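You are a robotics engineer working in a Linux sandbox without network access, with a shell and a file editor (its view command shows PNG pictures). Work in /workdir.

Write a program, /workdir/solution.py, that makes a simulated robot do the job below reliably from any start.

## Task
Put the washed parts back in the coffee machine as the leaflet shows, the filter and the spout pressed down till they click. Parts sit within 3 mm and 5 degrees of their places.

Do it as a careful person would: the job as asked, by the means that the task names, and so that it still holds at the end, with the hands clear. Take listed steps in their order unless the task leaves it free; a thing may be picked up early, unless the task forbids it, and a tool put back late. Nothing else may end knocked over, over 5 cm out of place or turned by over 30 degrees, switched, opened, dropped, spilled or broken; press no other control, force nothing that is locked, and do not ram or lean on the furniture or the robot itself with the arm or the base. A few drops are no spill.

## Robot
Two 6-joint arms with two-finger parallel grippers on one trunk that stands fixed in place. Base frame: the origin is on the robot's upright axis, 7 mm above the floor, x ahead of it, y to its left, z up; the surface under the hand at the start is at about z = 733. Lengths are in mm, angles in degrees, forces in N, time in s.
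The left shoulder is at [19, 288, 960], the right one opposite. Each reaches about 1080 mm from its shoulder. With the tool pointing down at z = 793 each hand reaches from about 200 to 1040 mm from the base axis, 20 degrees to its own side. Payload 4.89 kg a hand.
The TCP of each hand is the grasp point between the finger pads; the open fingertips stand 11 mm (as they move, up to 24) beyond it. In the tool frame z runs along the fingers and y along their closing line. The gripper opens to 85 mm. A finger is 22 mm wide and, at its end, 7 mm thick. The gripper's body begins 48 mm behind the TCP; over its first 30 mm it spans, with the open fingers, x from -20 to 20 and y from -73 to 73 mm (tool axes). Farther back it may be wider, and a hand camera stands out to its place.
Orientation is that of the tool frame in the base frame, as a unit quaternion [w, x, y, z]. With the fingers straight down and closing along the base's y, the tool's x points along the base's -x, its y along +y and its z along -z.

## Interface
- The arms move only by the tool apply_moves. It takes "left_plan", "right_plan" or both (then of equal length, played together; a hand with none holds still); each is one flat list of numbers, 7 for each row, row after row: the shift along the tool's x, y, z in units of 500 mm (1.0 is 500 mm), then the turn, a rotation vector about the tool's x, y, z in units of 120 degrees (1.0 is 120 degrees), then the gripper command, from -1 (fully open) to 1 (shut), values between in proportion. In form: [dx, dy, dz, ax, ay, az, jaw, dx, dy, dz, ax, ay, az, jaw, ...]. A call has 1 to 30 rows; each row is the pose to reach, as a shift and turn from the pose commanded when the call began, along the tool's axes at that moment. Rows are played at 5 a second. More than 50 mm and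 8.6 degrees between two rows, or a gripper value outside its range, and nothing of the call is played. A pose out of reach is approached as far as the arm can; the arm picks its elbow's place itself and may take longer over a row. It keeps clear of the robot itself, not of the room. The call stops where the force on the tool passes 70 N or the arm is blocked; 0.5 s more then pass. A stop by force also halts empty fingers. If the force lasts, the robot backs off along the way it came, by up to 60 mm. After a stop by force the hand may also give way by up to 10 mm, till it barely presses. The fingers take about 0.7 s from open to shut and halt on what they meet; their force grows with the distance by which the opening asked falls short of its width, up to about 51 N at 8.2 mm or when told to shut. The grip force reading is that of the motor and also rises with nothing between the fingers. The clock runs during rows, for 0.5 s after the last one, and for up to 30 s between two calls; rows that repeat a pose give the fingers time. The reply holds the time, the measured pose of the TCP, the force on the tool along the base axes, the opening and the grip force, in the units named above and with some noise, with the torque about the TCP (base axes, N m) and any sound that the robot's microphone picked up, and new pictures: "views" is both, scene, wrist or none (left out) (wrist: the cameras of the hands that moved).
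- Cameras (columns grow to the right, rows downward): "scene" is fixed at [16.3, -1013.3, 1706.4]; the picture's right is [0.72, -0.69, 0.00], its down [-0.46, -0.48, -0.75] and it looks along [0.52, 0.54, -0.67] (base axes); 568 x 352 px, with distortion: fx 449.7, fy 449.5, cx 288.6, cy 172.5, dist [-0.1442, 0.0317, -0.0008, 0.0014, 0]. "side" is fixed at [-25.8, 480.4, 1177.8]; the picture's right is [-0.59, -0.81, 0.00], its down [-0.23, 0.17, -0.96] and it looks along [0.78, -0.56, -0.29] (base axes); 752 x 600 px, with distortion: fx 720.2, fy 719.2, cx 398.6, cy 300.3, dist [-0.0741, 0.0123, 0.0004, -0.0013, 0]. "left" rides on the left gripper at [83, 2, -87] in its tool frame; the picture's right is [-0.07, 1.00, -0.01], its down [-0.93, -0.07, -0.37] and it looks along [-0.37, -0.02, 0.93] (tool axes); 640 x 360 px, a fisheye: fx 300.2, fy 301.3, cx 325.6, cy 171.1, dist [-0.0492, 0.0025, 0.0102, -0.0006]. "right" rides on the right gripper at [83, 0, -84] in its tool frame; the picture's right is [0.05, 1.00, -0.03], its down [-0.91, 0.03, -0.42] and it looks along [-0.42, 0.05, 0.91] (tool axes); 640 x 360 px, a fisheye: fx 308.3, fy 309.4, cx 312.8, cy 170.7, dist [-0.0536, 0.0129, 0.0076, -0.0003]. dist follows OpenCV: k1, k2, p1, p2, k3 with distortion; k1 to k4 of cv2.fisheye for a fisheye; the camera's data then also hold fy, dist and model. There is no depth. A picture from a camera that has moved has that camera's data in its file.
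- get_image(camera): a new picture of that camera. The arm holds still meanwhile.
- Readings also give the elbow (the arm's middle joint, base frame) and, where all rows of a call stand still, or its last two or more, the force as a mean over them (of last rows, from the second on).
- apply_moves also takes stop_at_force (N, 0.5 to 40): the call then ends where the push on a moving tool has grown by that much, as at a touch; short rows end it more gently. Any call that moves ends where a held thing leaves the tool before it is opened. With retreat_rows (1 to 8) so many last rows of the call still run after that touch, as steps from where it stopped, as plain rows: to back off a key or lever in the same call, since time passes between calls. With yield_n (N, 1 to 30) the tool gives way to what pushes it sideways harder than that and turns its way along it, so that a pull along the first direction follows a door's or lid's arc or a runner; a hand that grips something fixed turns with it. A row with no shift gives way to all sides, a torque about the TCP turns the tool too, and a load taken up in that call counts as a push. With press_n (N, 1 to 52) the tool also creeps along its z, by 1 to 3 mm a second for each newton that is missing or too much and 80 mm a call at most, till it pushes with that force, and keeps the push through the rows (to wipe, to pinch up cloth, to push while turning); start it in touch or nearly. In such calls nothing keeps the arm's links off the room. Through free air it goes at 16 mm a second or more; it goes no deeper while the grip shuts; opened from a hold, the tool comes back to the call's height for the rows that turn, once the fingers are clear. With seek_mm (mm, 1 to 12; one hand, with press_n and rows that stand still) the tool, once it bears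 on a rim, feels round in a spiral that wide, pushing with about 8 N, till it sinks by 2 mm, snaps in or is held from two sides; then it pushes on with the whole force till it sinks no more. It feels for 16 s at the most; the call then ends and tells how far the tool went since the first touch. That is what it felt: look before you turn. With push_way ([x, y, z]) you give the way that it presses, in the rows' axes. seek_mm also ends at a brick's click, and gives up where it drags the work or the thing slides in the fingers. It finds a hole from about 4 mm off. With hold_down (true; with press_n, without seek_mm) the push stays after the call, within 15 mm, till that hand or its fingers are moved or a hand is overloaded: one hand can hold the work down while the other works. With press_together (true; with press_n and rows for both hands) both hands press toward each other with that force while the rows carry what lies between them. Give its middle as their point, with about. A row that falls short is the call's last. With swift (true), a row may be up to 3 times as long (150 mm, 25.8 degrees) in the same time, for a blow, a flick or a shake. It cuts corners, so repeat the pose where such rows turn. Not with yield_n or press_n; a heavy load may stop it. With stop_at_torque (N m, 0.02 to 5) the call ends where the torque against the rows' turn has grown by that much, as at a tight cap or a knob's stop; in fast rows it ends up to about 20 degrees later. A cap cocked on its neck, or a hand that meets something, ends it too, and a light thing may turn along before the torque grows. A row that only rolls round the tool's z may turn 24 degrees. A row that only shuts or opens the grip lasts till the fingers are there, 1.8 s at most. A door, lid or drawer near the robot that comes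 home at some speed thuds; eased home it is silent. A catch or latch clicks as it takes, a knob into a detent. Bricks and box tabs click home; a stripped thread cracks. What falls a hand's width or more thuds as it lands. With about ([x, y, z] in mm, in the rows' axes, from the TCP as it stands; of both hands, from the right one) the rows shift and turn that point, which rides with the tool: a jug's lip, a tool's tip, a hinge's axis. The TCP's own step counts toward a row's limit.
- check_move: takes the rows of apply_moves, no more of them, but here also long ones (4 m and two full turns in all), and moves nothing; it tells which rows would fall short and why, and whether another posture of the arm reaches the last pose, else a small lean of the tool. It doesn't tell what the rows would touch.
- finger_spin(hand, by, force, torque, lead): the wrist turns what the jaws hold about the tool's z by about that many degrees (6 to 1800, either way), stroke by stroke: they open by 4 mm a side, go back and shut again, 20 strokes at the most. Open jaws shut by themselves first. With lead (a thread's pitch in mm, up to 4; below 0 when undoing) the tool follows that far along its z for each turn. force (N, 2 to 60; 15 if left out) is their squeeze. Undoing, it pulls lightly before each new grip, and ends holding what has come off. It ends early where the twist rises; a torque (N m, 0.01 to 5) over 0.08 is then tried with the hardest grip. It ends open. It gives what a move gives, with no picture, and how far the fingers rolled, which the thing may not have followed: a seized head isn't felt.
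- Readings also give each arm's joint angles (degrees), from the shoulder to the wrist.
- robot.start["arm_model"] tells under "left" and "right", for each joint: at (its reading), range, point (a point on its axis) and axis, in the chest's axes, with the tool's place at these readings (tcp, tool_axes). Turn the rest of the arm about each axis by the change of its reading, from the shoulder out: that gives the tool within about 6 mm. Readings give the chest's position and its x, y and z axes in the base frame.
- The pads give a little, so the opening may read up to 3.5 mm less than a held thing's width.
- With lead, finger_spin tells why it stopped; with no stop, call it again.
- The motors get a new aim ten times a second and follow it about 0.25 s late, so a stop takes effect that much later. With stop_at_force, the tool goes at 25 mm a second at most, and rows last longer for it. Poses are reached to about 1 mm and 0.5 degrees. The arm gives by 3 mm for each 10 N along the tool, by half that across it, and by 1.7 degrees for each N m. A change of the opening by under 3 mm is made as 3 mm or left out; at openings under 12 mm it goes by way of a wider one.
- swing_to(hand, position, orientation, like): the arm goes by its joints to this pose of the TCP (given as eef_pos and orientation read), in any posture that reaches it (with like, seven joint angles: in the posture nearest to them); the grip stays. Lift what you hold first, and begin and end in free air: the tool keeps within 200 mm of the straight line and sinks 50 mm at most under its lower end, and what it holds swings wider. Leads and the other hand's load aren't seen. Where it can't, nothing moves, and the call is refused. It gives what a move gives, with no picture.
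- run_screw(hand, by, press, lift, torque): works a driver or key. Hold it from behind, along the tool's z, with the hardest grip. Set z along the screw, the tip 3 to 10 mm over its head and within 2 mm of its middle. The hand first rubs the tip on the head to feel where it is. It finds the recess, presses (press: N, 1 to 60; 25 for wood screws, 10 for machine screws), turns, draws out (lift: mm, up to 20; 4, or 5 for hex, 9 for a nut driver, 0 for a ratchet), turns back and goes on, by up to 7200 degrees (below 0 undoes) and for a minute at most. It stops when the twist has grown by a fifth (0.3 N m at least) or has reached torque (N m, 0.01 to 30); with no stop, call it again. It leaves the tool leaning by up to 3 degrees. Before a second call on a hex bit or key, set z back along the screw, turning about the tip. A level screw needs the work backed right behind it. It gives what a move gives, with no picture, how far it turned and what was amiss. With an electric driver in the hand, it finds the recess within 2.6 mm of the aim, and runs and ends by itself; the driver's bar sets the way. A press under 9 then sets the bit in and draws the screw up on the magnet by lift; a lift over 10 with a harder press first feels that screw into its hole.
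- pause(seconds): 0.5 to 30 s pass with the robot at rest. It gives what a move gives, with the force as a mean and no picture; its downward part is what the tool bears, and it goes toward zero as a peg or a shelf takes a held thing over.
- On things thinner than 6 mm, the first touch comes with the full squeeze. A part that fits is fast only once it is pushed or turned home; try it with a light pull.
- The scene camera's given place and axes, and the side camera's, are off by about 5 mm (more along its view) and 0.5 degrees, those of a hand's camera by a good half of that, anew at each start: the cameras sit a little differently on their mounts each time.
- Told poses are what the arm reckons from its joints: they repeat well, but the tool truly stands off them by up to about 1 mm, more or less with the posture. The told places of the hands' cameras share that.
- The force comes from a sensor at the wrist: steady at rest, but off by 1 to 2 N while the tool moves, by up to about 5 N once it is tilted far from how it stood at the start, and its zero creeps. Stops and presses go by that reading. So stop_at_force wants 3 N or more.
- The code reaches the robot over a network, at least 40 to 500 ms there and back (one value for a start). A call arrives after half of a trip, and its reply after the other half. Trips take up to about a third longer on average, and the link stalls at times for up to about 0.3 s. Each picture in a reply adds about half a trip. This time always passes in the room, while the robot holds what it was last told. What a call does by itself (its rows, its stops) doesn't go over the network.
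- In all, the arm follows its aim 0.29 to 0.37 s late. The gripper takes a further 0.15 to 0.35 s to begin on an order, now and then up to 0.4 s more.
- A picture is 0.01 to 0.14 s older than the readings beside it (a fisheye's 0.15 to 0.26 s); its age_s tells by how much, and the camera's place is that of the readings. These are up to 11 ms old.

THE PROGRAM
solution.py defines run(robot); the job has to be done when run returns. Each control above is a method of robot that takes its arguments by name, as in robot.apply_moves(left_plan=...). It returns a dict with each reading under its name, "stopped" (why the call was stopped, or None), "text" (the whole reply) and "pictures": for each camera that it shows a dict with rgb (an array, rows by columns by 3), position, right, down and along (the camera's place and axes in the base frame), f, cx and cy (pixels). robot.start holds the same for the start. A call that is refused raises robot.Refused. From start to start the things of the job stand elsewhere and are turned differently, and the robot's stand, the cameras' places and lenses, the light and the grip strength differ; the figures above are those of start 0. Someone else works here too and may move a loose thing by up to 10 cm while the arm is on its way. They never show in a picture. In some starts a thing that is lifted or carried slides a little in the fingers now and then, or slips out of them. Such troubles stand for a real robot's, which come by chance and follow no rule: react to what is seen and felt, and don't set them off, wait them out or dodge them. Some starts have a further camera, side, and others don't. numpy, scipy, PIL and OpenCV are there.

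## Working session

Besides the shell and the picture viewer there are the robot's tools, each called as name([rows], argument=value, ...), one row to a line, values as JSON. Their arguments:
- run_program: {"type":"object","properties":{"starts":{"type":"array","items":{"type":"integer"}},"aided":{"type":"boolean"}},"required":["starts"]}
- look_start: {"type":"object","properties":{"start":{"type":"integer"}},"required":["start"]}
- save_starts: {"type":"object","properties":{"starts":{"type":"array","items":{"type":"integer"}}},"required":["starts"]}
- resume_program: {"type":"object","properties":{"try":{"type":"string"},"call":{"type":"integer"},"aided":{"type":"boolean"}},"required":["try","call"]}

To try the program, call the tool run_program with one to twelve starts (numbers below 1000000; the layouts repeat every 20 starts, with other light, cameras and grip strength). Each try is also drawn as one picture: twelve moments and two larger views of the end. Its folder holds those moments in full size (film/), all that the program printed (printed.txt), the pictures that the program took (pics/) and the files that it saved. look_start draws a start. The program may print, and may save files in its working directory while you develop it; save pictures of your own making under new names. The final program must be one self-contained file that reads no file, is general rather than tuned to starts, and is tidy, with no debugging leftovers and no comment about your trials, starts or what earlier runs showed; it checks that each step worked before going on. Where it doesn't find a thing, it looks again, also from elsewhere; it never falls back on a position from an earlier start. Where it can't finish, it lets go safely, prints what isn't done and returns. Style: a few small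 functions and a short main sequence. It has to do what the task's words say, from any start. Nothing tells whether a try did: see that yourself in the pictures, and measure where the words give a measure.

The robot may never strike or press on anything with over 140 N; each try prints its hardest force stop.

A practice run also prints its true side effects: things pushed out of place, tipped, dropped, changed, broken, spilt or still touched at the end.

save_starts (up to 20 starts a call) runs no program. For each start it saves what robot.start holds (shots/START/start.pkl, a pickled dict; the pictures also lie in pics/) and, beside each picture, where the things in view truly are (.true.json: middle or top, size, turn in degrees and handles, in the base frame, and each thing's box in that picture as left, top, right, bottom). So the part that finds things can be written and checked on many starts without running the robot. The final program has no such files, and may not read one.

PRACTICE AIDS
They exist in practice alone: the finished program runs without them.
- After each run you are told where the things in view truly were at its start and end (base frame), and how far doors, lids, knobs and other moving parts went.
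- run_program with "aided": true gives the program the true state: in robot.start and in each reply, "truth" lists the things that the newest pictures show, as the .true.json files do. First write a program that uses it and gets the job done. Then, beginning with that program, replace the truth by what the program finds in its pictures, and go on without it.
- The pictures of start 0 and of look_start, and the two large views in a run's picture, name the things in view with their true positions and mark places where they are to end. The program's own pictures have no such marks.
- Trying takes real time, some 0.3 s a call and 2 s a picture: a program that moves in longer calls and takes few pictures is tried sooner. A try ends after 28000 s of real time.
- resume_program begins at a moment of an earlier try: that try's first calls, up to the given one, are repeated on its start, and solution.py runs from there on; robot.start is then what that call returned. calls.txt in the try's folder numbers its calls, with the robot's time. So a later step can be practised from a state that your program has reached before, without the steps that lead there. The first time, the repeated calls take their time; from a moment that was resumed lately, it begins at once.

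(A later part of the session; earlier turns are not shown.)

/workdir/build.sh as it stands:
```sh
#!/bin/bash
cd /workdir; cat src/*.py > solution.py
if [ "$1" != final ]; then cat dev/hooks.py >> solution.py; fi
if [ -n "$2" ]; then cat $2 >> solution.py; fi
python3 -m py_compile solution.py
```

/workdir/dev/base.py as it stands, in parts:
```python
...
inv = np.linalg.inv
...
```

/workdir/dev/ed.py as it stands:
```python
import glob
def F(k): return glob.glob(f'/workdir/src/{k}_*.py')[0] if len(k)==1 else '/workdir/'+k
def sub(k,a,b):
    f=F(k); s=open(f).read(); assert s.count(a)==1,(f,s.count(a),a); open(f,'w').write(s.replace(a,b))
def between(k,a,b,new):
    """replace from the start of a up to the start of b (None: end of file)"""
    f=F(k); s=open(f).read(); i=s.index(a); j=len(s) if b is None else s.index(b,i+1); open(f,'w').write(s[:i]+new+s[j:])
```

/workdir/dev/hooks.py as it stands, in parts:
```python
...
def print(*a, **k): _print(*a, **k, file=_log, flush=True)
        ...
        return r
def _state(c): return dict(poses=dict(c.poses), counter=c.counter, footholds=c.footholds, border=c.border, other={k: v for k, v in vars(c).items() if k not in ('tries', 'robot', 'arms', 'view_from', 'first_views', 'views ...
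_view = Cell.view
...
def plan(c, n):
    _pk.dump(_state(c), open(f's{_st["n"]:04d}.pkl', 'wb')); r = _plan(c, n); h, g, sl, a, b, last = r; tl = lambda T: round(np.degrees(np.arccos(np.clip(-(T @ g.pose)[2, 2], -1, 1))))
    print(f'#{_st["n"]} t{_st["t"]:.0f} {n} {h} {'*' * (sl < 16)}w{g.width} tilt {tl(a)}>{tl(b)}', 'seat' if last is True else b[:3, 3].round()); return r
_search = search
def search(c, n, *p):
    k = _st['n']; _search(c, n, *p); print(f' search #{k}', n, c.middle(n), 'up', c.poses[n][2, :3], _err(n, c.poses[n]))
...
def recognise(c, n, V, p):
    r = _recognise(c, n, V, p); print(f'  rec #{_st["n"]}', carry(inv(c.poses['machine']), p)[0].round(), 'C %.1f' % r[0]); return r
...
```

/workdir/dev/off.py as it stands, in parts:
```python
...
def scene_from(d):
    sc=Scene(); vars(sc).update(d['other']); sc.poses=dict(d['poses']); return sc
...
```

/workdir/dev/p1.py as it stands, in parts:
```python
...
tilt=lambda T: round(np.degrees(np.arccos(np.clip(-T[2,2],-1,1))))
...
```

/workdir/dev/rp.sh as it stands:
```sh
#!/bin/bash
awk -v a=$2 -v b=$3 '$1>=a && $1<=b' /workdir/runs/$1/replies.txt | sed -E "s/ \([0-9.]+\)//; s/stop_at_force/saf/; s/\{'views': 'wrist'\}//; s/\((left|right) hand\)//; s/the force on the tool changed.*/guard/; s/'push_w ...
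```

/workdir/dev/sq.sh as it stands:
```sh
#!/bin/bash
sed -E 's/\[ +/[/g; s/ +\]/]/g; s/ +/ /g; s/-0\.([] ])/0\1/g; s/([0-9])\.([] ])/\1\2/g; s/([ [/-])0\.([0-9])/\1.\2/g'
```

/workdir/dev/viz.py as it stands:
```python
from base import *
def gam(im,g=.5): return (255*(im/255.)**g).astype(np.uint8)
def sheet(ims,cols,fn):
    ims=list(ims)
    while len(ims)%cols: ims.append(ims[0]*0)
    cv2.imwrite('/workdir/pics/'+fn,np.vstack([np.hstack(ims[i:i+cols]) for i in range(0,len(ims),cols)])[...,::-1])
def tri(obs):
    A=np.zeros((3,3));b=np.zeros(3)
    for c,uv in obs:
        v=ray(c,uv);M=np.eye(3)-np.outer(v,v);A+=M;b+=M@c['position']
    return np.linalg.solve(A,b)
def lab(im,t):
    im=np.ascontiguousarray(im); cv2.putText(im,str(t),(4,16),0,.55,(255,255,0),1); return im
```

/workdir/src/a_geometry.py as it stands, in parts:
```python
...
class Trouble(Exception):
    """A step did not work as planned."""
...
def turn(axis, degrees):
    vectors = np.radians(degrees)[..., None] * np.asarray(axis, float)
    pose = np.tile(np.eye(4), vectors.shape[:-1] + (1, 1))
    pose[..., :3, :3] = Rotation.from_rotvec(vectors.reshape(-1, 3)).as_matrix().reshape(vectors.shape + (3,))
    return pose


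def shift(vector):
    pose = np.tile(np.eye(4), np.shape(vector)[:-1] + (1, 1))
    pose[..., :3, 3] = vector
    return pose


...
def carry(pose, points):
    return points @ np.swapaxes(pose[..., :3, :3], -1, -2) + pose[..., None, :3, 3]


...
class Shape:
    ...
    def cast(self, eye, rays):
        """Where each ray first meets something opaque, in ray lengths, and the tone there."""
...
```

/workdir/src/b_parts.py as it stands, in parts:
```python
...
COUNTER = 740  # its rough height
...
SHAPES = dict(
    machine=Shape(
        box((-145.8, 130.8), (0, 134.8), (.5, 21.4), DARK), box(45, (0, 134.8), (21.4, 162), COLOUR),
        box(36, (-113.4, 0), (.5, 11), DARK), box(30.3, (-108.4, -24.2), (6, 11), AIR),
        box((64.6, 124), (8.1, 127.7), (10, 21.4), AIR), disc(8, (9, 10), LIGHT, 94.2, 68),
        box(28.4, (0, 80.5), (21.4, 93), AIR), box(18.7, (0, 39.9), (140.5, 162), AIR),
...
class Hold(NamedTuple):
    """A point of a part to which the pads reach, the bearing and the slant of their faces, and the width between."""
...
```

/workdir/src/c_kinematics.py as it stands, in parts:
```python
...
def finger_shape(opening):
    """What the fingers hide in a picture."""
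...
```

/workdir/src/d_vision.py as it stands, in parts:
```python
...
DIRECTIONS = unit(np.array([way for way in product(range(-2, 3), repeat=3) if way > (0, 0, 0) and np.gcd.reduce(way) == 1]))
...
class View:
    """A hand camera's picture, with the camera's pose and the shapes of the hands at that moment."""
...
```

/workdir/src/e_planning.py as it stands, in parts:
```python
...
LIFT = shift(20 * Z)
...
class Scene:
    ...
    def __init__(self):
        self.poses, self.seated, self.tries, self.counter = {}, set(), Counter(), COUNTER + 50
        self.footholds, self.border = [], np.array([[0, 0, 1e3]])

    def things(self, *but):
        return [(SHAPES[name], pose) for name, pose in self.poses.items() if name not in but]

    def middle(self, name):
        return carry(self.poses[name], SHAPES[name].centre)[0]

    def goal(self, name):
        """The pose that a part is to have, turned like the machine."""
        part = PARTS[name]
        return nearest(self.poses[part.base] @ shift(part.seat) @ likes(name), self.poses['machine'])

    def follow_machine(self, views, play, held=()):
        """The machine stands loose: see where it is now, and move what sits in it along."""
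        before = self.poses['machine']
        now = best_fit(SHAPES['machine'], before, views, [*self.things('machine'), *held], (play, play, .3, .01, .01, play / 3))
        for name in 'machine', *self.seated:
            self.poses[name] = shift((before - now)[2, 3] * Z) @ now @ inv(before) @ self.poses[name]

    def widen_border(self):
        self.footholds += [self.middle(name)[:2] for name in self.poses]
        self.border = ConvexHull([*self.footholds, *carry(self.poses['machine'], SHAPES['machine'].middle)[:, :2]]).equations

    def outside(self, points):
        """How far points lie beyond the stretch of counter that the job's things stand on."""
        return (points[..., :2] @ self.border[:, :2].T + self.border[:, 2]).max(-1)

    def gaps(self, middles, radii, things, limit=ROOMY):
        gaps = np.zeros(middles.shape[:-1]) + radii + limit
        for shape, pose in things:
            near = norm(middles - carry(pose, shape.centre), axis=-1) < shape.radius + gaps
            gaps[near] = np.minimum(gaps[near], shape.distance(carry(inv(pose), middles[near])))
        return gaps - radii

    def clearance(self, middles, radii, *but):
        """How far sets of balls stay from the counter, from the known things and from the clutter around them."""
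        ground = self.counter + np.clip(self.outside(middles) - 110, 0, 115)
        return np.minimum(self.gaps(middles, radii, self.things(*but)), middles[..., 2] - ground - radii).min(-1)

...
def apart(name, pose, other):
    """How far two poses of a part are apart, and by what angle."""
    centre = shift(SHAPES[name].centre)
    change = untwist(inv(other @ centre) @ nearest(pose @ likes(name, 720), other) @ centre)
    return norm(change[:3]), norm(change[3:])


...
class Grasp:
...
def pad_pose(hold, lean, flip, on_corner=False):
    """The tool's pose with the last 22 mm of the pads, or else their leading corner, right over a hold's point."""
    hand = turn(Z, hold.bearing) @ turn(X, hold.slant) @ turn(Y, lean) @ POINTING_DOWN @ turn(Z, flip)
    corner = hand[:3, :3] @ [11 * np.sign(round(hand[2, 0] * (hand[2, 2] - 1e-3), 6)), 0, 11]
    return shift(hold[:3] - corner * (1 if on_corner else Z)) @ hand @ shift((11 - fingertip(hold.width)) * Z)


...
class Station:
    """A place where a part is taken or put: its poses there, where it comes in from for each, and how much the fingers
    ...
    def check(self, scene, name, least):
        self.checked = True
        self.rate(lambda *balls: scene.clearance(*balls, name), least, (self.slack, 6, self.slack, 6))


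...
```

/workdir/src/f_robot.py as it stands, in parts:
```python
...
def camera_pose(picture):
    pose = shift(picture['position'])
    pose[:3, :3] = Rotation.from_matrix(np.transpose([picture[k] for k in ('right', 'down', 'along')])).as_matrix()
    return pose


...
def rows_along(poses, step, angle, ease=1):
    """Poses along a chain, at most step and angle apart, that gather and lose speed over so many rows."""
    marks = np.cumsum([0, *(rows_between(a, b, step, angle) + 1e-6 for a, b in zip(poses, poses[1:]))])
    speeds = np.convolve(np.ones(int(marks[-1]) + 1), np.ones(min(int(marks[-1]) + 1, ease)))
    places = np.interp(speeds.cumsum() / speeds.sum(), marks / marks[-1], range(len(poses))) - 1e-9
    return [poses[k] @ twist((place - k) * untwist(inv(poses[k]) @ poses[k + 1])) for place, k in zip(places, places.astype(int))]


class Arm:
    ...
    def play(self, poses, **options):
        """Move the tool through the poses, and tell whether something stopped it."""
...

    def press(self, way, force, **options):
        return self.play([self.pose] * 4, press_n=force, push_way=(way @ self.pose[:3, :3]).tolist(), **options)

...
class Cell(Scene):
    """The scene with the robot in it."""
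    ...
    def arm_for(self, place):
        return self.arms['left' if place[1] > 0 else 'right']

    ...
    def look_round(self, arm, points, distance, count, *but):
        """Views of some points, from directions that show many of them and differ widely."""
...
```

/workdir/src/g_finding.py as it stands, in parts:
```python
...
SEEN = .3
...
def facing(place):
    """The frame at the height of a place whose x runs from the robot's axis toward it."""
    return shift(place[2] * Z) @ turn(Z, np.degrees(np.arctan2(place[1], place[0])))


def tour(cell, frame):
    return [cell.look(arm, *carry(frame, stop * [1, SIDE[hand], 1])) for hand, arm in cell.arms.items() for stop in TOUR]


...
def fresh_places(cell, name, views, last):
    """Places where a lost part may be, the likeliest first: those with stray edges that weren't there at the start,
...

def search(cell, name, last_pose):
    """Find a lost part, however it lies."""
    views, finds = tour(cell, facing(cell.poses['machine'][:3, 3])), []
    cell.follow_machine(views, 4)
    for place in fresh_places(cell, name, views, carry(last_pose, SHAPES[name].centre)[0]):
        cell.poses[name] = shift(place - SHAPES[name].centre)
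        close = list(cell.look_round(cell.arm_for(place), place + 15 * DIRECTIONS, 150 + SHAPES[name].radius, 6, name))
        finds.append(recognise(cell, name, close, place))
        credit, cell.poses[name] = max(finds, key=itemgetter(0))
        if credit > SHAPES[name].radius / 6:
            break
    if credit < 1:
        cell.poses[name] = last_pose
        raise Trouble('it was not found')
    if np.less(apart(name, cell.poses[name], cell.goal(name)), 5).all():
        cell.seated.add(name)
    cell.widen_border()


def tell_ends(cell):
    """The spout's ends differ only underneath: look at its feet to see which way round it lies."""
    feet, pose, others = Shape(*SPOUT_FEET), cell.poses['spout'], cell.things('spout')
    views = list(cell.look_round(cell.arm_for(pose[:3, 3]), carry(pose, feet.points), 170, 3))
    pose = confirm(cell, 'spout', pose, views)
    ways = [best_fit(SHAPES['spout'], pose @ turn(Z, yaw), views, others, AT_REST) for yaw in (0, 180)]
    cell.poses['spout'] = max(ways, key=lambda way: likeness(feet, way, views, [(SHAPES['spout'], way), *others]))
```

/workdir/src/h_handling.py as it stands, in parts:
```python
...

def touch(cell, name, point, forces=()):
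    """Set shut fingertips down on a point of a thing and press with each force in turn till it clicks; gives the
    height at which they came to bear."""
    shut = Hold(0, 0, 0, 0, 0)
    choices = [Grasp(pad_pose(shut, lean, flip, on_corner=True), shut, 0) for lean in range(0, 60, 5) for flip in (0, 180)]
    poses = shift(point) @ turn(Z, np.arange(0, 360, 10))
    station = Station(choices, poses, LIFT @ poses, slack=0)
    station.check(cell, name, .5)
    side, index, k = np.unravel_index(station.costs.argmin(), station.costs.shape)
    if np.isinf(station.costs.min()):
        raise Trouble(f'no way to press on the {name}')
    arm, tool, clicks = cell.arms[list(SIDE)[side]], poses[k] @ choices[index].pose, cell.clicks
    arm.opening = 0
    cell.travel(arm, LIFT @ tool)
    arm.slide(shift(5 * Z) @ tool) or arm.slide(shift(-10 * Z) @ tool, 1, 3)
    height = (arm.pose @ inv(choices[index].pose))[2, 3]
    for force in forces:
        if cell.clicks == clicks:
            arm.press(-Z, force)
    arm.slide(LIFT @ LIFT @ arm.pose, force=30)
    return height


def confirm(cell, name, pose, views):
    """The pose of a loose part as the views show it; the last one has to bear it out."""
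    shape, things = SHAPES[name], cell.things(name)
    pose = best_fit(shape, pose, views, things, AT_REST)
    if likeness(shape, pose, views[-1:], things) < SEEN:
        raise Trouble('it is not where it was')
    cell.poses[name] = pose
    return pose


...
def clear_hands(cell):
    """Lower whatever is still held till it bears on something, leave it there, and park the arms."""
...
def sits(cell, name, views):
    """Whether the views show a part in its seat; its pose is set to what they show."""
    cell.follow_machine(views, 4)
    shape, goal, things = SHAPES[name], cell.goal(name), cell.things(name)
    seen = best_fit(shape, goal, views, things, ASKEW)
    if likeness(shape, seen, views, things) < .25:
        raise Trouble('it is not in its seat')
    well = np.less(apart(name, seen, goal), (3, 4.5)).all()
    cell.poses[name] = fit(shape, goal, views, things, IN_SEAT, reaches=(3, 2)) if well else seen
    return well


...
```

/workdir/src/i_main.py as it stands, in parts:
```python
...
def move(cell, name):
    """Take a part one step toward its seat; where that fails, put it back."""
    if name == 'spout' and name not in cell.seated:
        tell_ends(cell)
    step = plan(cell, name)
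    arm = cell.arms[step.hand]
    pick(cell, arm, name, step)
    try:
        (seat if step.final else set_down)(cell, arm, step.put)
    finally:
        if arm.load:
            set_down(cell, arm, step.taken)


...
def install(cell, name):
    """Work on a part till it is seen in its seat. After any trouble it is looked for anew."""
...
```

```bash
cd /workdir/dev; cat > /tmp/e.py <<'EOF'
from ed import *
sub('e','''        self.poses, self.seated, self.tries, self.counter = {}, set(), Counter(), COUNTER + 50
        self.footholds, self.border = [], np.array([[0, 0, 1e3]])
''','''        self.poses, self.seated, self.counter = {}, set(), COUNTER + 50
        self.footholds, self.border = [], np.array([[0, 0, 1e3]])
        self.suspects = []  # shapes and poses to keep clear of while a part is looked for
        self.tries, self.false_alarms = Counter(), Counter()
''')
sub('e','''        return np.minimum(self.gaps(middles, radii, self.things(*but)), middles[..., 2] - ground - radii).min(-1)''',
'''        gaps = self.gaps(middles, radii, self.things(*but) + self.suspects)
        return np.minimum(gaps, middles[..., 2] - ground - radii).min(-1)''')
between('g','def search(','def tell_ends','''def search(cell, name, last_pose):
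    """Find a lost part, however it lies."""
    shape, cell.suspects, finds = SHAPES[name], [], []
    views = tour(cell, facing(cell.poses['machine'][:3, 3]))
    cell.follow_machine(views, 4)
    places = fresh_places(cell, name, views, carry(last_pose, shape.centre)[0])
    cell.suspects = [(shape, shift(place - shape.centre)) for place in places]
    for place in places:
        with suppress(Trouble):
            close = list(cell.look_round(cell.arm_for(place), place + 15 * DIRECTIONS, 150 + shape.radius, 6))
            finds.append(recognise(cell, name, close, place))
        credit, pose = max(finds, key=itemgetter(0), default=(0, None))
        if credit > shape.radius / 6:
            break
    cell.suspects = []
    if credit < 1:
        raise Trouble('it was not found')
    cell.poses[name] = pose
    cell.false_alarms[name] += max(apart(name, pose, last_pose)) < 5
    if max(apart(name, pose, cell.goal(name))) < 5:
        cell.seated.add(name)
    cell.widen_border()


''')
sub('h','things) < SEEN:','things) < SEEN * .7 ** cell.false_alarms[name]:')
sub('h','things) < .25:','things) < .25 * .8 ** cell.false_alarms[name]:')
sub('f','''    def press(self, way, force, **options):
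        return self.play([self.pose] * 4, press_n=force, push_way=(way @ self.pose[:3, :3]).tolist(), **options)''',
'''    def press(self, way, force, stroke=0 * Z, **options):
        poses = [self.pose] * 3 + rows_along([self.pose, shift(stroke) @ self.pose], 4, 3, 4)
        return self.play(poses, press_n=force, push_way=(way @ self.pose[:3, :3]).tolist(), **options)''')
sub('h','''def touch(cell, name, point, forces=()):
    """Set shut fingertips down on a point of a thing and press with each force in turn till it clicks; gives the
    height at which they came to bear."""''','''def touch(cell, name, point, forces=(), stroke=0 * Z):
    """Set shut fingertips down on a point of a thing and press with each force in turn till it clicks, standing
    still or along a stroke; gives the height at which they came to bear."""''')
sub('h','station = Station(choices, poses, LIFT @ poses, slack=0)','station = Station(choices, poses, LIFT @ shift(stroke) @ poses, slack=0)')
sub('h','arm.press(-Z, force)','arm.press(-Z, force, stroke)')
sub('h','def confirm(','''def draw_out(cell, name):
    """Draw a part that lies cramped on the counter toward more room, under the fingertips."""
    shape, pose = SHAPES[name], cell.poses[name]
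    points, above = carry(pose, shape.points), cell.middle(name) + 200 * Z
    depth = shape.cast(carry(inv(pose), above)[0], -pose[2:3, :3])[0][0]
    if points[:, 2].min() < cell.counter + 3 and np.isfinite(depth):
        strokes = 50 * turn(Z, np.arange(0, 360, 10))[:, :3, 0]
        moved = points + np.linspace(strokes / 3, strokes, 3)[:, :, None]
        room = cell.gaps(moved, 0, cell.things(name), 60).min(-1) - cell.outside(moved).mean(-1) / 4
        touch(cell, name, above - depth * Z, [4], strokes[room.sum(0).argmax()])


def confirm(''')
sub('i','''    step = plan(cell, name)
''','''    try:
        step = plan(cell, name)
    except Trouble:
        draw_out(cell, name)
        raise
''')
sub('dev/hooks.py',"'tries', 'robot',","'tries', 'suspects', 'robot',")
EOF
PYTHONPATH=. python3 /tmp/e.py; cat > rs.py <<'EOF'
def _run(robot):
    """practice from a saved moment: RS maps start -> (run, call, parts)"""
    import os, glob
    k = int(os.getcwd().split('start')[-1].split('_')[0]); run, call, names = eval(open('/workdir/dev/rs.txt').read())[k]
    files = sorted(glob.glob(f'/workdir/runs/{run}_start{k}/v*.pkl')); load = lambda f: _pk.load(open(f, 'rb'))
    d = load(f'/workdir/runs/{run}_start{k}/s{call:04d}.pkl'); c = Cell(robot); vars(c).update(d['other'])
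    for h, a in c.arms.items(): a.camera_error = d['arms'][h]['camera_error']
    c.first_views = [View(e['pic'], e['hand'], camera_pose(e['pic']) @ c.arms[e['hand']].camera_error, [(finger_shape(w), T) for w, T in e['tools'].values()]) for e in map(load, files[:16])]
    for n in names: install(c, n)
    clear_hands(c)
EOF
echo "{122:('025',344,['tank_lid']),133:('025',343,['tank_lid']),130:('025',200,['filter'])}" > rs.txt
cat > q7.py <<'EOF'
from p1 import *
import off
for r,k,n in (('122',344,'tank_lid'),('133',343,'tank_lid'),('130',200,'filter')):
    sc=scene_from(pickle.load(open(f'/workdir/runs/025_start{r}/s{k:04d}.pkl','rb')))
    def t(cell,name,point,forces,stroke):
        shut = Hold(0, 0, 0, 0, 0)
        choices = [Grasp(pad_pose(shut, lean, flip, on_corner=True), shut, 0) for lean in range(0, 60, 5) for flip in (0, 180)]
        poses = shift(point) @ turn(Z, np.arange(0, 360, 10))
        station = Station(choices, poses, LIFT @ shift(stroke)@poses, slack=0); station.check(cell, name, .5)
        side, index, k = np.unravel_index(station.costs.argmin(), station.costs.shape)
        print(r,point.round(),stroke.round(),station.costs.min(),tilt(poses[k]@choices[index].pose)); cell.poses[name]=shift(stroke)@cell.poses[name]
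    off.touch=t
    for i in range(4):
        draw_out(sc,n)
        try: print(plan(sc,n)[::5]); break
        except Trouble: pass
EOF
OMP_NUM_THREADS=1 python3 q7.py
```

```text
122 [ 955. -172.  763.] [-38. -32.   0.] 0.62538946 10
('right', True)
133 [ 947. -210.  745.] [ -9. -49.   0.] 0.6484443 15
('right', True)
130 [1047. -223.  773.] [-38. -32.   0.] 1.2073545 30
('right', False)
```

```bash
cd /workdir; ./build.sh dev dev/rs.py
```

```text
(no output)
```

resume_program(try="025_start130", call=200, aided=true)

```text
start 130: the program ran to its end; ended at 1149 s after 165 calls; force stops 0; side effects: none; picture: runs/027_start130/film.png
truly, at the start (base frame, mm): capsule bin middle [953.0, 271.0, 778.0], turned -109.0 degrees; drip tray middle [843.0, 330.0, 755.0], turned 85.0 degrees; cup grid middle [930.0, -323.0, 751.0], turned 94.0 degrees; water tank middle [741.0, -514.0, 806.0], turned 18.0 degrees; tank lid middle [802.0, -345.0, 751.0], turned 174.0 degrees; milk frother jug middle [871.0, 161.0, 784.0], turned 131.0 degrees; frother whisk middle [704.0, 315.0, 777.0], turned 47.0 degrees; frother lid middle [759.0, -201.0, 759.0], turned 120.0 degrees; capsule holder middle [642.0, 219.0, 770.0], turned 17.0 degrees; water filter middle [640.0, -227.0, 761.0], turned 59.0 degrees; coffee spout middle [679.0, 79.0, 765.0], turned 52.0 degrees; coffee machine middle [860.0, -59.0, 825.0], turned -78.0 degrees; orange tin lid middle [691.0, 454.0, 751.0], turned -93.0 degrees
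truly, at the end (base frame, mm): capsule bin middle [879.0, -62.0, 800.0], turned -78.0 degrees; drip tray middle [787.0, -82.0, 761.0], turned 102.0 degrees; cup grid middle [787.0, -82.0, 773.0], turned 103.0 degrees; water tank middle [938.0, -146.0, 816.0], turned 102.0 degrees; tank lid middle [802.0, -345.0, 751.0], turned 174.0 degrees; milk frother jug middle [871.0, 161.0, 784.0], turned 131.0 degrees; frother whisk middle [704.0, 315.0, 777.0], turned 47.0 degrees; frother lid middle [759.0, -201.0, 759.0], turned 120.0 degrees; capsule holder middle [642.0, 219.0, 770.0], turned 17.0 degrees; water filter middle [938.0, -146.0, 812.0], turned 122.0 degrees; coffee spout middle [679.0, 79.0, 765.0], turned 52.0 degrees; blind roller middle [219.0, -778.0, 772.0], turned -178.0 degrees; spring plug middle [473.0, -787.0, 769.0], turned -178.0 degrees; roller rest middle [219.0, -778.0, 749.0], turned -178.0 degrees; plug rest middle [474.0, -787.0, 752.0], turned 2.0 degrees
```

```bash
cd /workdir; cat runs/027_start130/log.txt | dev/sq.sh | cut -c1-130; grep "touch" runs/027_start130/replies.txt | head -5 | awk '{print $1}' | xargs -I{} dev/rp.sh 027_start130 {} {} 160
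```

```text
 !#1 no way to take the filter to its seat @move/plan/plan
 rec #53 [232 117 13] C 12.8
 search #10 filter [1035.9 -248.3 760.6] up [-1 0 0] ERR [.4 .1 -.3] tilt 90/90
 !#53 no way to take the filter to its seat @move/plan/plan
 rec #104 [230 109 18] C 12.9
 search #61 filter [1018.1 -265.9 760.7] up [-1 0 0] ERR [.3 -.1 0] tilt 90/90
#104 t960 filter right *w13 tilt 15>1 [964 -265 761]
#119 t1013 filter right w34 tilt 30>60 [940 -290 744]
#135 t1063 filter right w13 tilt 20>20 seat
 #147 slid -.0 M [-.2 -.3] ERR [0 .5 -.2] tilt 0/0 in [-.6 .3 1.3]
 sits [1 .1] .62 ERR [-.7 -.3 -1.2] tilt 0/0
 [#161 heard: snap]
calls 165 sim 1148.6 real 372 in calls 312
2 636.3 touch/travel/follow  [1039.7 -238.6 823.9] F [0.6 -0.3 -0.2] w 0.0 elbow 26.1
3 638.8 touch/travel/follow  [1045.9 -224.8 819.2] F [1.1 -0.5 -0.1] w 0.0 elbow 23.3
4 640.7 draw_out/touch/slide saf: 8 [1045.3 -224.2 804.2] F [1.0 0.3 -0.2] w 0.0 elbow 24.1
5 642.8 draw_out/touch/slide saf: 3 [1045.3 -223.9 800.5] F [1.2 -0.3 0.3] w 0.0 elbow 24.0 stopped in row 7 : guard
6 647.7 draw_out/touch/press press_n: 4  [1006.4 -255.7 785.7] F [0.2 0.2 3.0] w 0.0 elbow 44.9
```

resume_program(try="025_start133", call=343, aided=true)

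```text
start 133: the program ran to its end; ended at 1324 s after 77 calls; force stops 0; side effects: none; picture: runs/028_start133/film.png
truly, at the start (base frame, mm): capsule bin middle [714.0, 211.0, 764.0], turned 85.0 degrees; drip tray middle [879.0, -536.0, 741.0], turned -60.0 degrees; cup grid middle [874.0, -364.0, 738.0], turned 55.0 degrees; water tank middle [932.0, -265.0, 793.0], turned -68.0 degrees; tank lid middle [744.0, -298.0, 738.0], turned -49.0 degrees; milk frother jug middle [956.0, 367.0, 770.0], turned -129.0 degrees; frother whisk middle [738.0, 355.0, 763.0], turned -47.0 degrees; frother lid middle [823.0, 336.0, 745.0], turned 88.0 degrees; capsule holder middle [839.0, 241.0, 756.0], turned -41.0 degrees; water filter middle [761.0, -423.0, 747.0], turned -173.0 degrees; coffee spout middle [710.0, 80.0, 751.0], turned -81.0 degrees; orange tin lid middle [751.0, 517.0, 737.0], turned -112.0 degrees
truly, at the end (base frame, mm): capsule bin middle [881.0, -43.0, 786.0], turned -78.0 degrees; drip tray middle [788.0, -62.0, 747.0], turned -78.0 degrees; cup grid middle [788.0, -62.0, 760.0], turned -78.0 degrees; water tank middle [938.0, -127.0, 803.0], turned -78.0 degrees; tank lid middle [938.0, -128.0, 867.0], turned -78.0 degrees; milk frother jug middle [956.0, 367.0, 770.0], turned -129.0 degrees; frother whisk middle [738.0, 355.0, 763.0], turned -47.0 degrees; frother lid middle [823.0, 336.0, 745.0], turned 88.0 degrees; capsule holder middle [839.0, 241.0, 756.0], turned -41.0 degrees; water filter middle [938.0, -127.0, 799.0], turned -160.0 degrees; coffee spout middle [710.0, 80.0, 751.0], turned -81.0 degrees; spring plug middle [431.0, -734.0, 756.0], turned 178.0 degrees; blind roller middle [178.0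, -705.0, 758.0], turned 178.0 degrees; plug rest middle [431.0, -734.0, 738.0], turned -2.0 degrees; roller rest middle [178.0, -705.0, 736.0], turned 178.0 degrees
```

```bash
cd /workdir; cat runs/028_start133/log.txt | dev/sq.sh | cut -c1-130; ./build.sh; cd dev; OMP_NUM_THREADS=1 python3 dry.py 3
```

```text
 !#1 no way to take the tank_lid to its seat @move/plan/plan
 rec #54 [235 91 14] C 15.4
 search #9 tank_lid [937.6 -258.4 737.6] up [0 0 1] ERR [.6 -.6 -.4] tilt 0/0
#54 t1249 tank_lid right w58 tilt 10>10 seat
 #65 slid .0 M [.1 -.1] ERR [-.3 -.9 -.2] tilt 0/0 in [.2 -.7 -.2]
 sits [.6 .3] .82 ERR [-.3 .3 -.6] tilt 0/0
calls 77 sim 1324.2 real 164 in calls 126
survey  counter 750.1 missing set()
calls 301 sim 604.0000000000014 real 50 in calls 0
```

run_program(starts=[2000,2002,2003,2004,2006,2007,2012])

```text
start 2000: the program ran to its end; ended at 1359 s after 418 calls; force stops 0; side effects: none; picture: runs/029_start2000/film.png
truly, at the start (base frame, mm): capsule bin middle [942.0, 126.0, 779.0], turned -46.0 degrees; drip tray middle [763.0, 252.0, 756.0], turned -70.0 degrees; cup grid middle [817.0, -532.0, 752.0], turned 84.0 degrees; water tank middle [828.0, -393.0, 807.0], turned -56.0 degrees; tank lid middle [657.0, -397.0, 752.0], turned 66.0 degrees; milk frother jug middle [684.0, 35.0, 785.0], turned -7.0 degrees; frother whisk middle [612.0, -113.0, 778.0], turned -9.0 degrees; frother lid middle [704.0, -281.0, 760.0], turned 121.0 degrees; capsule holder middle [824.0, 107.0, 771.0], turned 56.0 degrees; water filter middle [631.0, -544.0, 762.0], turned 121.0 degrees; coffee spout middle [727.0, 128.0, 766.0], turned 82.0 degrees; orange tin lid middle [812.0, 390.0, 752.0], turned -146.0 degrees
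truly, at the end (base frame, mm): capsule bin middle [838.0, -116.0, 801.0], turned -99.0 degrees; drip tray middle [744.0, -101.0, 762.0], turned -99.0 degrees; cup grid middle [744.0, -102.0, 774.0], turned 81.0 degrees; water tank middle [861.0, -215.0, 817.0], turned -99.0 degrees; tank lid middle [861.0, -215.0, 881.0], turned 81.0 degrees; milk frother jug middle [896.0, -4.0, 807.0], turned -99.0 degrees; frother whisk middle [893.0, -21.0, 804.0], turned -115.0 degrees; frother lid middle [894.0, -21.0, 856.0], turned 45.0 degrees; capsule holder middle [893.0, -124.0, 903.0], turned -100.0 degrees; water filter middle [861.0, -215.0, 813.0], turned -98.0 degrees; coffee spout middle [798.0, -110.0, 886.0], turned -99.0 degrees; spring plug middle [315.0, -756.0, 770.0], turned 169.0 degrees; plug rest middle [316.0, -756.0, 753.0], turned -11.0 degrees

start 2002: the program ran to its end; ended at 1312 s after 411 calls; force stops 0; side effects: none; picture: runs/029_start2002/film.png
truly, at the start (base frame, mm): capsule bin middle [666.0, 10.0, 771.0], turned 179.0 degrees; drip tray middle [678.0, -113.0, 748.0], turned 0.0 degrees; cup grid middle [807.0, -249.0, 744.0], turned 10.0 degrees; water tank middle [841.0, -362.0, 799.0], turned -79.0 degrees; tank lid middle [958.0, -193.0, 744.0], turned 70.0 degrees; milk frother jug middle [787.0, 303.0, 777.0], turned 164.0 degrees; frother whisk middle [704.0, 224.0, 770.0], turned -114.0 degrees; frother lid middle [954.0, 339.0, 752.0], turned 154.0 degrees; capsule holder middle [679.0, 338.0, 763.0], turned 147.0 degrees; water filter middle [694.0, 415.0, 754.0], turned -171.0 degrees; coffee spout middle [958.0, -342.0, 758.0], turned -161.0 degrees
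truly, at the end (base frame, mm): capsule bin middle [875.0, 12.0, 793.0], turned -85.0 degrees; drip tray middle [781.0, 3.0, 754.0], turned 96.0 degrees; cup grid middle [781.0, 3.0, 766.0], turned 96.0 degrees; water tank middle [923.0, -78.0, 809.0], turned -84.0 degrees; tank lid middle [923.0, -78.0, 873.0], turned 96.0 degrees; milk frother jug middle [903.0, 134.0, 799.0], turned -85.0 degrees; frother whisk middle [904.0, 117.0, 796.0], turned -49.0 degrees; frother lid middle [904.0, 117.0, 848.0], turned 125.0 degrees; capsule holder middle [931.0, 17.0, 895.0], turned -84.0 degrees; water filter middle [923.0, -78.0, 805.0], turned 82.0 degrees; coffee spout middle [835.0, 8.0, 878.0], turned -84.0 degrees; blind roller middle [235.0, -735.0, 764.0], turned -175.0 degrees; spring plug middle [489.0, -735.0, 762.0], turned -175.0 degrees; roller rest middle [235.0, -735.0, 742.0], turned -175.0 degrees; plug rest middle [490.0, -735.0, 744.0], turned 5.0 degrees

start 2003: the program ran to its end; ended at 1682 s after 538 calls; force stops 0; side effects: none; picture: runs/029_start2003/film.png
truly, at the start (base frame, mm): capsule bin middle [637.0, -357.0, 769.0], turned 3.0 degrees; drip tray middle [705.0, -443.0, 746.0], turned -20.0 degrees; cup grid middle [690.0, -563.0, 742.0], turned 115.0 degrees; water tank middle [712.0, -667.0, 797.0], turned 139.0 degrees; tank lid middle [843.0, -494.0, 742.0], turned -105.0 degrees; milk frother jug middle [916.0, 73.0, 775.0], turned -143.0 degrees; frother whisk middle [1032.0, -209.0, 768.0], turned 165.0 degrees; frother lid middle [670.0, -87.0, 750.0], turned 71.0 degrees; capsule holder middle [848.0, 187.0, 761.0], turned -126.0 degrees; water filter middle [574.0, -484.0, 752.0],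 turned 161.0 degrees; coffee spout middle [844.0, -37.0, 756.0], turned 78.0 degrees
truly, at the end (base frame, mm): capsule bin middle [837.0, -259.0, 791.0], turned -100.0 degrees; drip tray middle [743.0, -243.0, 752.0], turned -100.0 degrees; cup grid middle [743.0, -243.0, 764.0], turned 81.0 degrees; water tank middle [859.0, -358.0, 807.0], turned -100.0 degrees; tank lid middle [859.0, -358.0, 871.0], turned -99.0 degrees; milk frother jug middle [894.0, -147.0, 797.0], turned -99.0 degrees; frother whisk middle [892.0, -163.0, 794.0], turned 135.0 degrees; frother lid middle [892.0, -163.0, 846.0], turned -116.0 degrees; capsule holder middle [892.0, -268.0, 893.0], turned -99.0 degrees; water filter middle [859.0, -358.0, 803.0], turned 127.0 degrees; coffee spout middle [797.0, -252.0, 876.0], turned -99.0 degrees

start 2004: the program ran to its end; ended at 1189 s after 384 calls; force stops 0; side effects: none; picture: runs/029_start2004/film.png
truly, at the start (base frame, mm): capsule bin middle [634.0, 244.0, 768.0], turned -6.0 degrees; drip tray middle [777.0, -328.0, 745.0], turned -95.0 degrees; cup grid middle [718.0, -221.0, 741.0], turned 137.0 degrees; water tank middle [872.0, -196.0, 796.0], turned -70.0 degrees; tank lid middle [906.0, -325.0, 741.0], turned -135.0 degrees; milk frother jug middle [965.0, 288.0, 774.0], turned -35.0 degrees; frother whisk middle [883.0, 433.0, 767.0], turned 139.0 degrees; frother lid middle [664.0, 396.0, 749.0], turned -61.0 degrees; capsule holder middle [789.0, 315.0, 760.0], turned -7.0 degrees; water filter middle [664.0, -86.0, 751.0], turned 80.0 degrees; coffee spout middle [650.0, 90.0, 755.0], turned 2.0 degrees; orange tin lid middle [694.0, 572.0, 741.0], turned -108.0 degrees
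truly, at the end (base frame, mm): capsule bin middle [866.0, 30.0, 790.0], turned -80.0 degrees; drip tray middle [772.0, 14.0, 751.0], turned -80.0 degrees; cup grid middle [772.0, 14.0, 763.0], turned 99.0 degrees; water tank middle [920.0, -57.0, 806.0], turned -81.0 degrees; tank lid middle [920.0, -57.0, 870.0], turned -81.0 degrees; milk frother jug middle [884.0, 154.0, 796.0], turned -81.0 degrees; frother whisk middle [886.0, 138.0, 793.0], turned 116.0 degrees; frother lid middle [887.0, 137.0, 845.0], turned 142.0 degrees; capsule holder middle [920.0, 38.0, 892.0], turned -80.0 degrees; water filter middle [920.0, -57.0, 802.0], turned -94.0 degrees; coffee spout middle [825.0, 23.0, 875.0], turned -80.0 degrees; blind roller middle [223.0, -699.0, 761.0], turned -176.0 degrees; spring plug middle [478.0, -702.0, 759.0], turned -176.0 degrees; roller rest middle [223.0, -699.0, 739.0], turned -176.0 degrees; plug rest middle [478.0, -702.0, 742.0], turned 4.0 degrees

start 2006: the program ran to its end; ended at 1254 s after 406 calls; force stops 0; side effects: none; picture: runs/029_start2006/film.png
truly, at the start (base frame, mm): capsule bin middle [963.0, -194.0, 774.0], turned 61.0 degrees; drip tray middle [473.0, -842.0, 751.0], turned 153.0 degrees; cup grid middle [539.0, -579.0, 747.0], turned -158.0 degrees; water tank middle [527.0, -457.0, 802.0], turned -32.0 degrees; tank lid middle [623.0, -694.0, 747.0], turned 153.0 degrees; milk frother jug middle [879.0, -35.0, 780.0], turned -22.0 degrees; frother whisk middle [843.0, -188.0, 773.0], turned -1.0 degrees; frother lid middle [668.0, -248.0, 755.0], turned 141.0 degrees; capsule holder middle [645.0, -342.0, 766.0], turned 151.0 degrees; water filter middle [379.0, -698.0, 757.0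], turned -167.0 degrees; coffee spout middle [922.0, -360.0, 761.0], turned -177.0 degrees
truly, at the end (base frame, mm): capsule bin middle [736.0, -504.0, 796.0], turned -86.0 degrees; drip tray middle [641.0, -510.0, 757.0], turned -86.0 degrees; cup grid middle [642.0, -510.0, 769.0], turned 93.0 degrees; water tank middle [781.0, -596.0, 812.0], turned -87.0 degrees; tank lid middle [781.0, -596.0, 876.0], turned -86.0 degrees; milk frother jug middle [768.0, -382.0, 802.0], turned -86.0 degrees; frother whisk middle [768.0, -398.0, 799.0], turned -157.0 degrees; frother lid middle [769.0, -398.0, 851.0], turned -14.0 degrees; capsule holder middle [792.0, -501.0, 898.0], turned -86.0 degrees; water filter middle [781.0, -596.0, 808.0], turned 6.0 degrees; coffee spout middle [696.0, -507.0, 881.0], turned -86.0 degrees

start 2007: the program ran to its end; ended at 1256 s after 403 calls; force stops 0; side effects: none; picture: runs/029_start2007/film.png
truly, at the start (base frame, mm): capsule bin middle [660.0, 30.0, 782.0], turned -2.0 degrees; drip tray middle [674.0, -114.0, 759.0], turned 10.0 degrees; cup grid middle [878.0, -513.0, 755.0], turned -36.0 degrees; water tank middle [926.0, 205.0, 810.0], turned 148.0 degrees; tank lid middle [740.0, -536.0, 755.0], turned 120.0 degrees; milk frother jug middle [826.0, -347.0, 788.0], turned 37.0 degrees; frother whisk middle [841.0, 303.0, 781.0], turned -105.0 degrees; frother lid middle [803.0, 183.0, 763.0], turned -59.0 degrees; capsule holder middle [728.0, 202.0, 774.0], turned -7.0 degrees; water filter middle [707.0, -277.0, 765.0], turned 35.0 degrees; coffee spout middle [727.0, 301.0, 769.0], turned -75.0 degrees
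truly, at the end (base frame, mm): capsule bin middle [868.0, -69.0, 804.0], turned -67.0 degrees; drip tray middle [781.0, -105.0, 765.0], turned 112.0 degrees; cup grid middle [781.0, -105.0, 777.0], turned -67.0 degrees; water tank middle [940.0, -142.0, 820.0], turned 112.0 degrees; tank lid middle [940.0, -142.0, 884.0], turned 112.0 degrees; milk frother jug middle [860.0, 55.0, 810.0], turned -69.0 degrees; frother whisk middle [866.0, 40.0, 807.0], turned -94.0 degrees; frother lid middle [866.0, 40.0, 859.0], turned -32.0 degrees; capsule holder middle [920.0, -48.0, 906.0], turned -67.0 degrees; water filter middle [940.0, -142.0, 816.0], turned -126.0 degrees; coffee spout middle [831.0, -85.0, 889.0], turned -68.0 degrees; spring plug middle [388.0, -762.0, 773.0], turned 177.0 degrees; plug rest middle [389.0, -762.0, 756.0], turned -3.0 degrees; blind roller middle [136.0, -727.0, 776.0], turned 177.0 degrees; roller rest middle [136.0, -727.0, 753.0], turned 177.0 degrees

start 2012: the program ran to its end; ended at 1309 s after 388 calls; force stops 0; side effects: none; picture: runs/029_start2012/film.png
truly, at the start (base frame, mm): capsule bin middle [751.0, 82.0, 765.0], turned -94.0 degrees; drip tray middle [648.0, -425.0, 742.0], turned 136.0 degrees; cup grid middle [712.0, -284.0, 738.0], turned 111.0 degrees; water tank middle [926.0, 108.0, 793.0], turned 96.0 degrees; tank lid middle [880.0, -350.0, 738.0], turned -54.0 degrees; milk frother jug middle [842.0, -610.0, 771.0], turned -131.0 degrees; frother whisk middle [914.0, 286.0, 764.0], turned 10.0 degrees; frother lid middle [780.0, 236.0, 746.0], turned -147.0 degrees; capsule holder middle [722.0, 312.0, 757.0], turned -179.0 degrees; water filter middle [782.0, -363.0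, 748.0], turned 104.0 degrees; coffee spout middle [689.0, -96.0, 752.0], turned -10.0 degrees; orange tin lid middle [845.0, 404.0, 738.0], turned -112.0 degrees; blue tin lid middle [813.0, 516.0, 738.0], turned -59.0 degrees
truly, at the end (base frame, mm): capsule bin middle [890.0, -126.0, 787.0], turned -96.0 degrees; drip tray middle [795.0, -116.0, 748.0], turned 84.0 degrees; cup grid middle [795.0, -116.0, 760.0], turned 84.0 degrees; water tank middle [918.0, -224.0, 803.0], turned 84.0 degrees; tank lid middle [918.0, -223.0, 867.0], turned -96.0 degrees; milk frother jug middle [941.0, -11.0, 793.0], turned -96.0 degrees; frother whisk middle [940.0, -28.0, 790.0], turned -18.0 degrees; frother lid middle [940.0, -28.0, 842.0], turned -115.0 degrees; capsule holder middle [945.0, -132.0, 889.0], turned -97.0 degrees; water filter middle [918.0, -224.0, 799.0], turned -94.0 degrees; coffee spout middle [849.0, -122.0, 872.0], turned -96.0 degrees; spring plug middle [371.0, -821.0, 756.0], turned 157.0 degrees; blind roller middle [131.0, -736.0, 758.0], turned 174.0 degrees
```

```bash
cd /workdir; python3 dev/ev.py '029*'; cat runs/029_start2000/printed.txt | head -5; for d in runs/029*; do grep -c "heard: snap" $d/replies.txt; done | tr '\n' ' '; tail -qn1 runs/029*/log.txt
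```

```text
== 029_start2000 seeks 1 
#37 bin L w10 10>10 seat ASKEW [3.2 2.2] .47 
#312 spout R w36 0>0 seat !#343 no clear way @travel/route C 12.8 at 743,-102,774 up[0 0 1]; ASKEW [6.9 1.2] .57  calls 418 sim 1358.6
== 029_start2002 seeks 1 
#199 jug L w70 10>10 seat !#203 it is not where it was @pick/confirm C 18.7 at 792,290,777 up[0 0 1];
#346 spout R w36 10>10 seat ASKEW [3.9 .7] .52  calls 411 sim 1311.8
== 029_start2003 seeks 0 
#212 whisk R w12 30>30 seat !#218 the fingers met something @move/pick C -32.6 C 6.6 C -26.6 C -.5 C .1 at 1032,-209,765 up[0 0 1];
#367 holder R w6 20>20 seat !#379 it slipped out of the fingers @follow/play C 8.0 at 901,77,754 up[0 -1 0];
#487 spout R w36 0>0 seat calls 538 sim 1682.0
== 029_start2004 seeks 0 
#283 spout L w36 0>0 seat !#311 no clear way @travel/route C 18.0 at 772,15,763 up[0 0 1]; calls 384 sim 1189.0
== 029_start2006 seeks 1 
#301 spout R w36 0>0 seat !#332 no clear way @travel/route C 16.9 at 641,-512,769 up[0 0 1]; calls 406 sim 1253.9
== 029_start2007 seeks 1 
#108 tank L *w3 35>35 seat
#297 spout L w36 10>10 seat !#329 no clear way @travel/route C 16.7 at 782,-105,778 up[0 0 1]; calls 403 sim 1256.1
== 029_start2012 seeks 0 
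#191 jug R w5 10>10 seat !#193 it is not where it was @pick/confirm C 19.5 at 816,-521,771 up[0 0 1];
#336 spout R w36 0>0 seat calls 388 sim 1308.4
2 2 2 2 2 2 2 calls 418 sim 1358.6 real 1221 in calls 1057
calls 411 sim 1311.8 real 1175 in calls 996
calls 538 sim 1682.0 real 1475 in calls 1241
calls 384 sim 1189.0 real 1140 in calls 969
calls 406 sim 1253.9 real 1187 in calls 992
calls 403 sim 1256.1 real 1135 in calls 975
calls 388 sim 1308.4 real 1154 in calls 986
```

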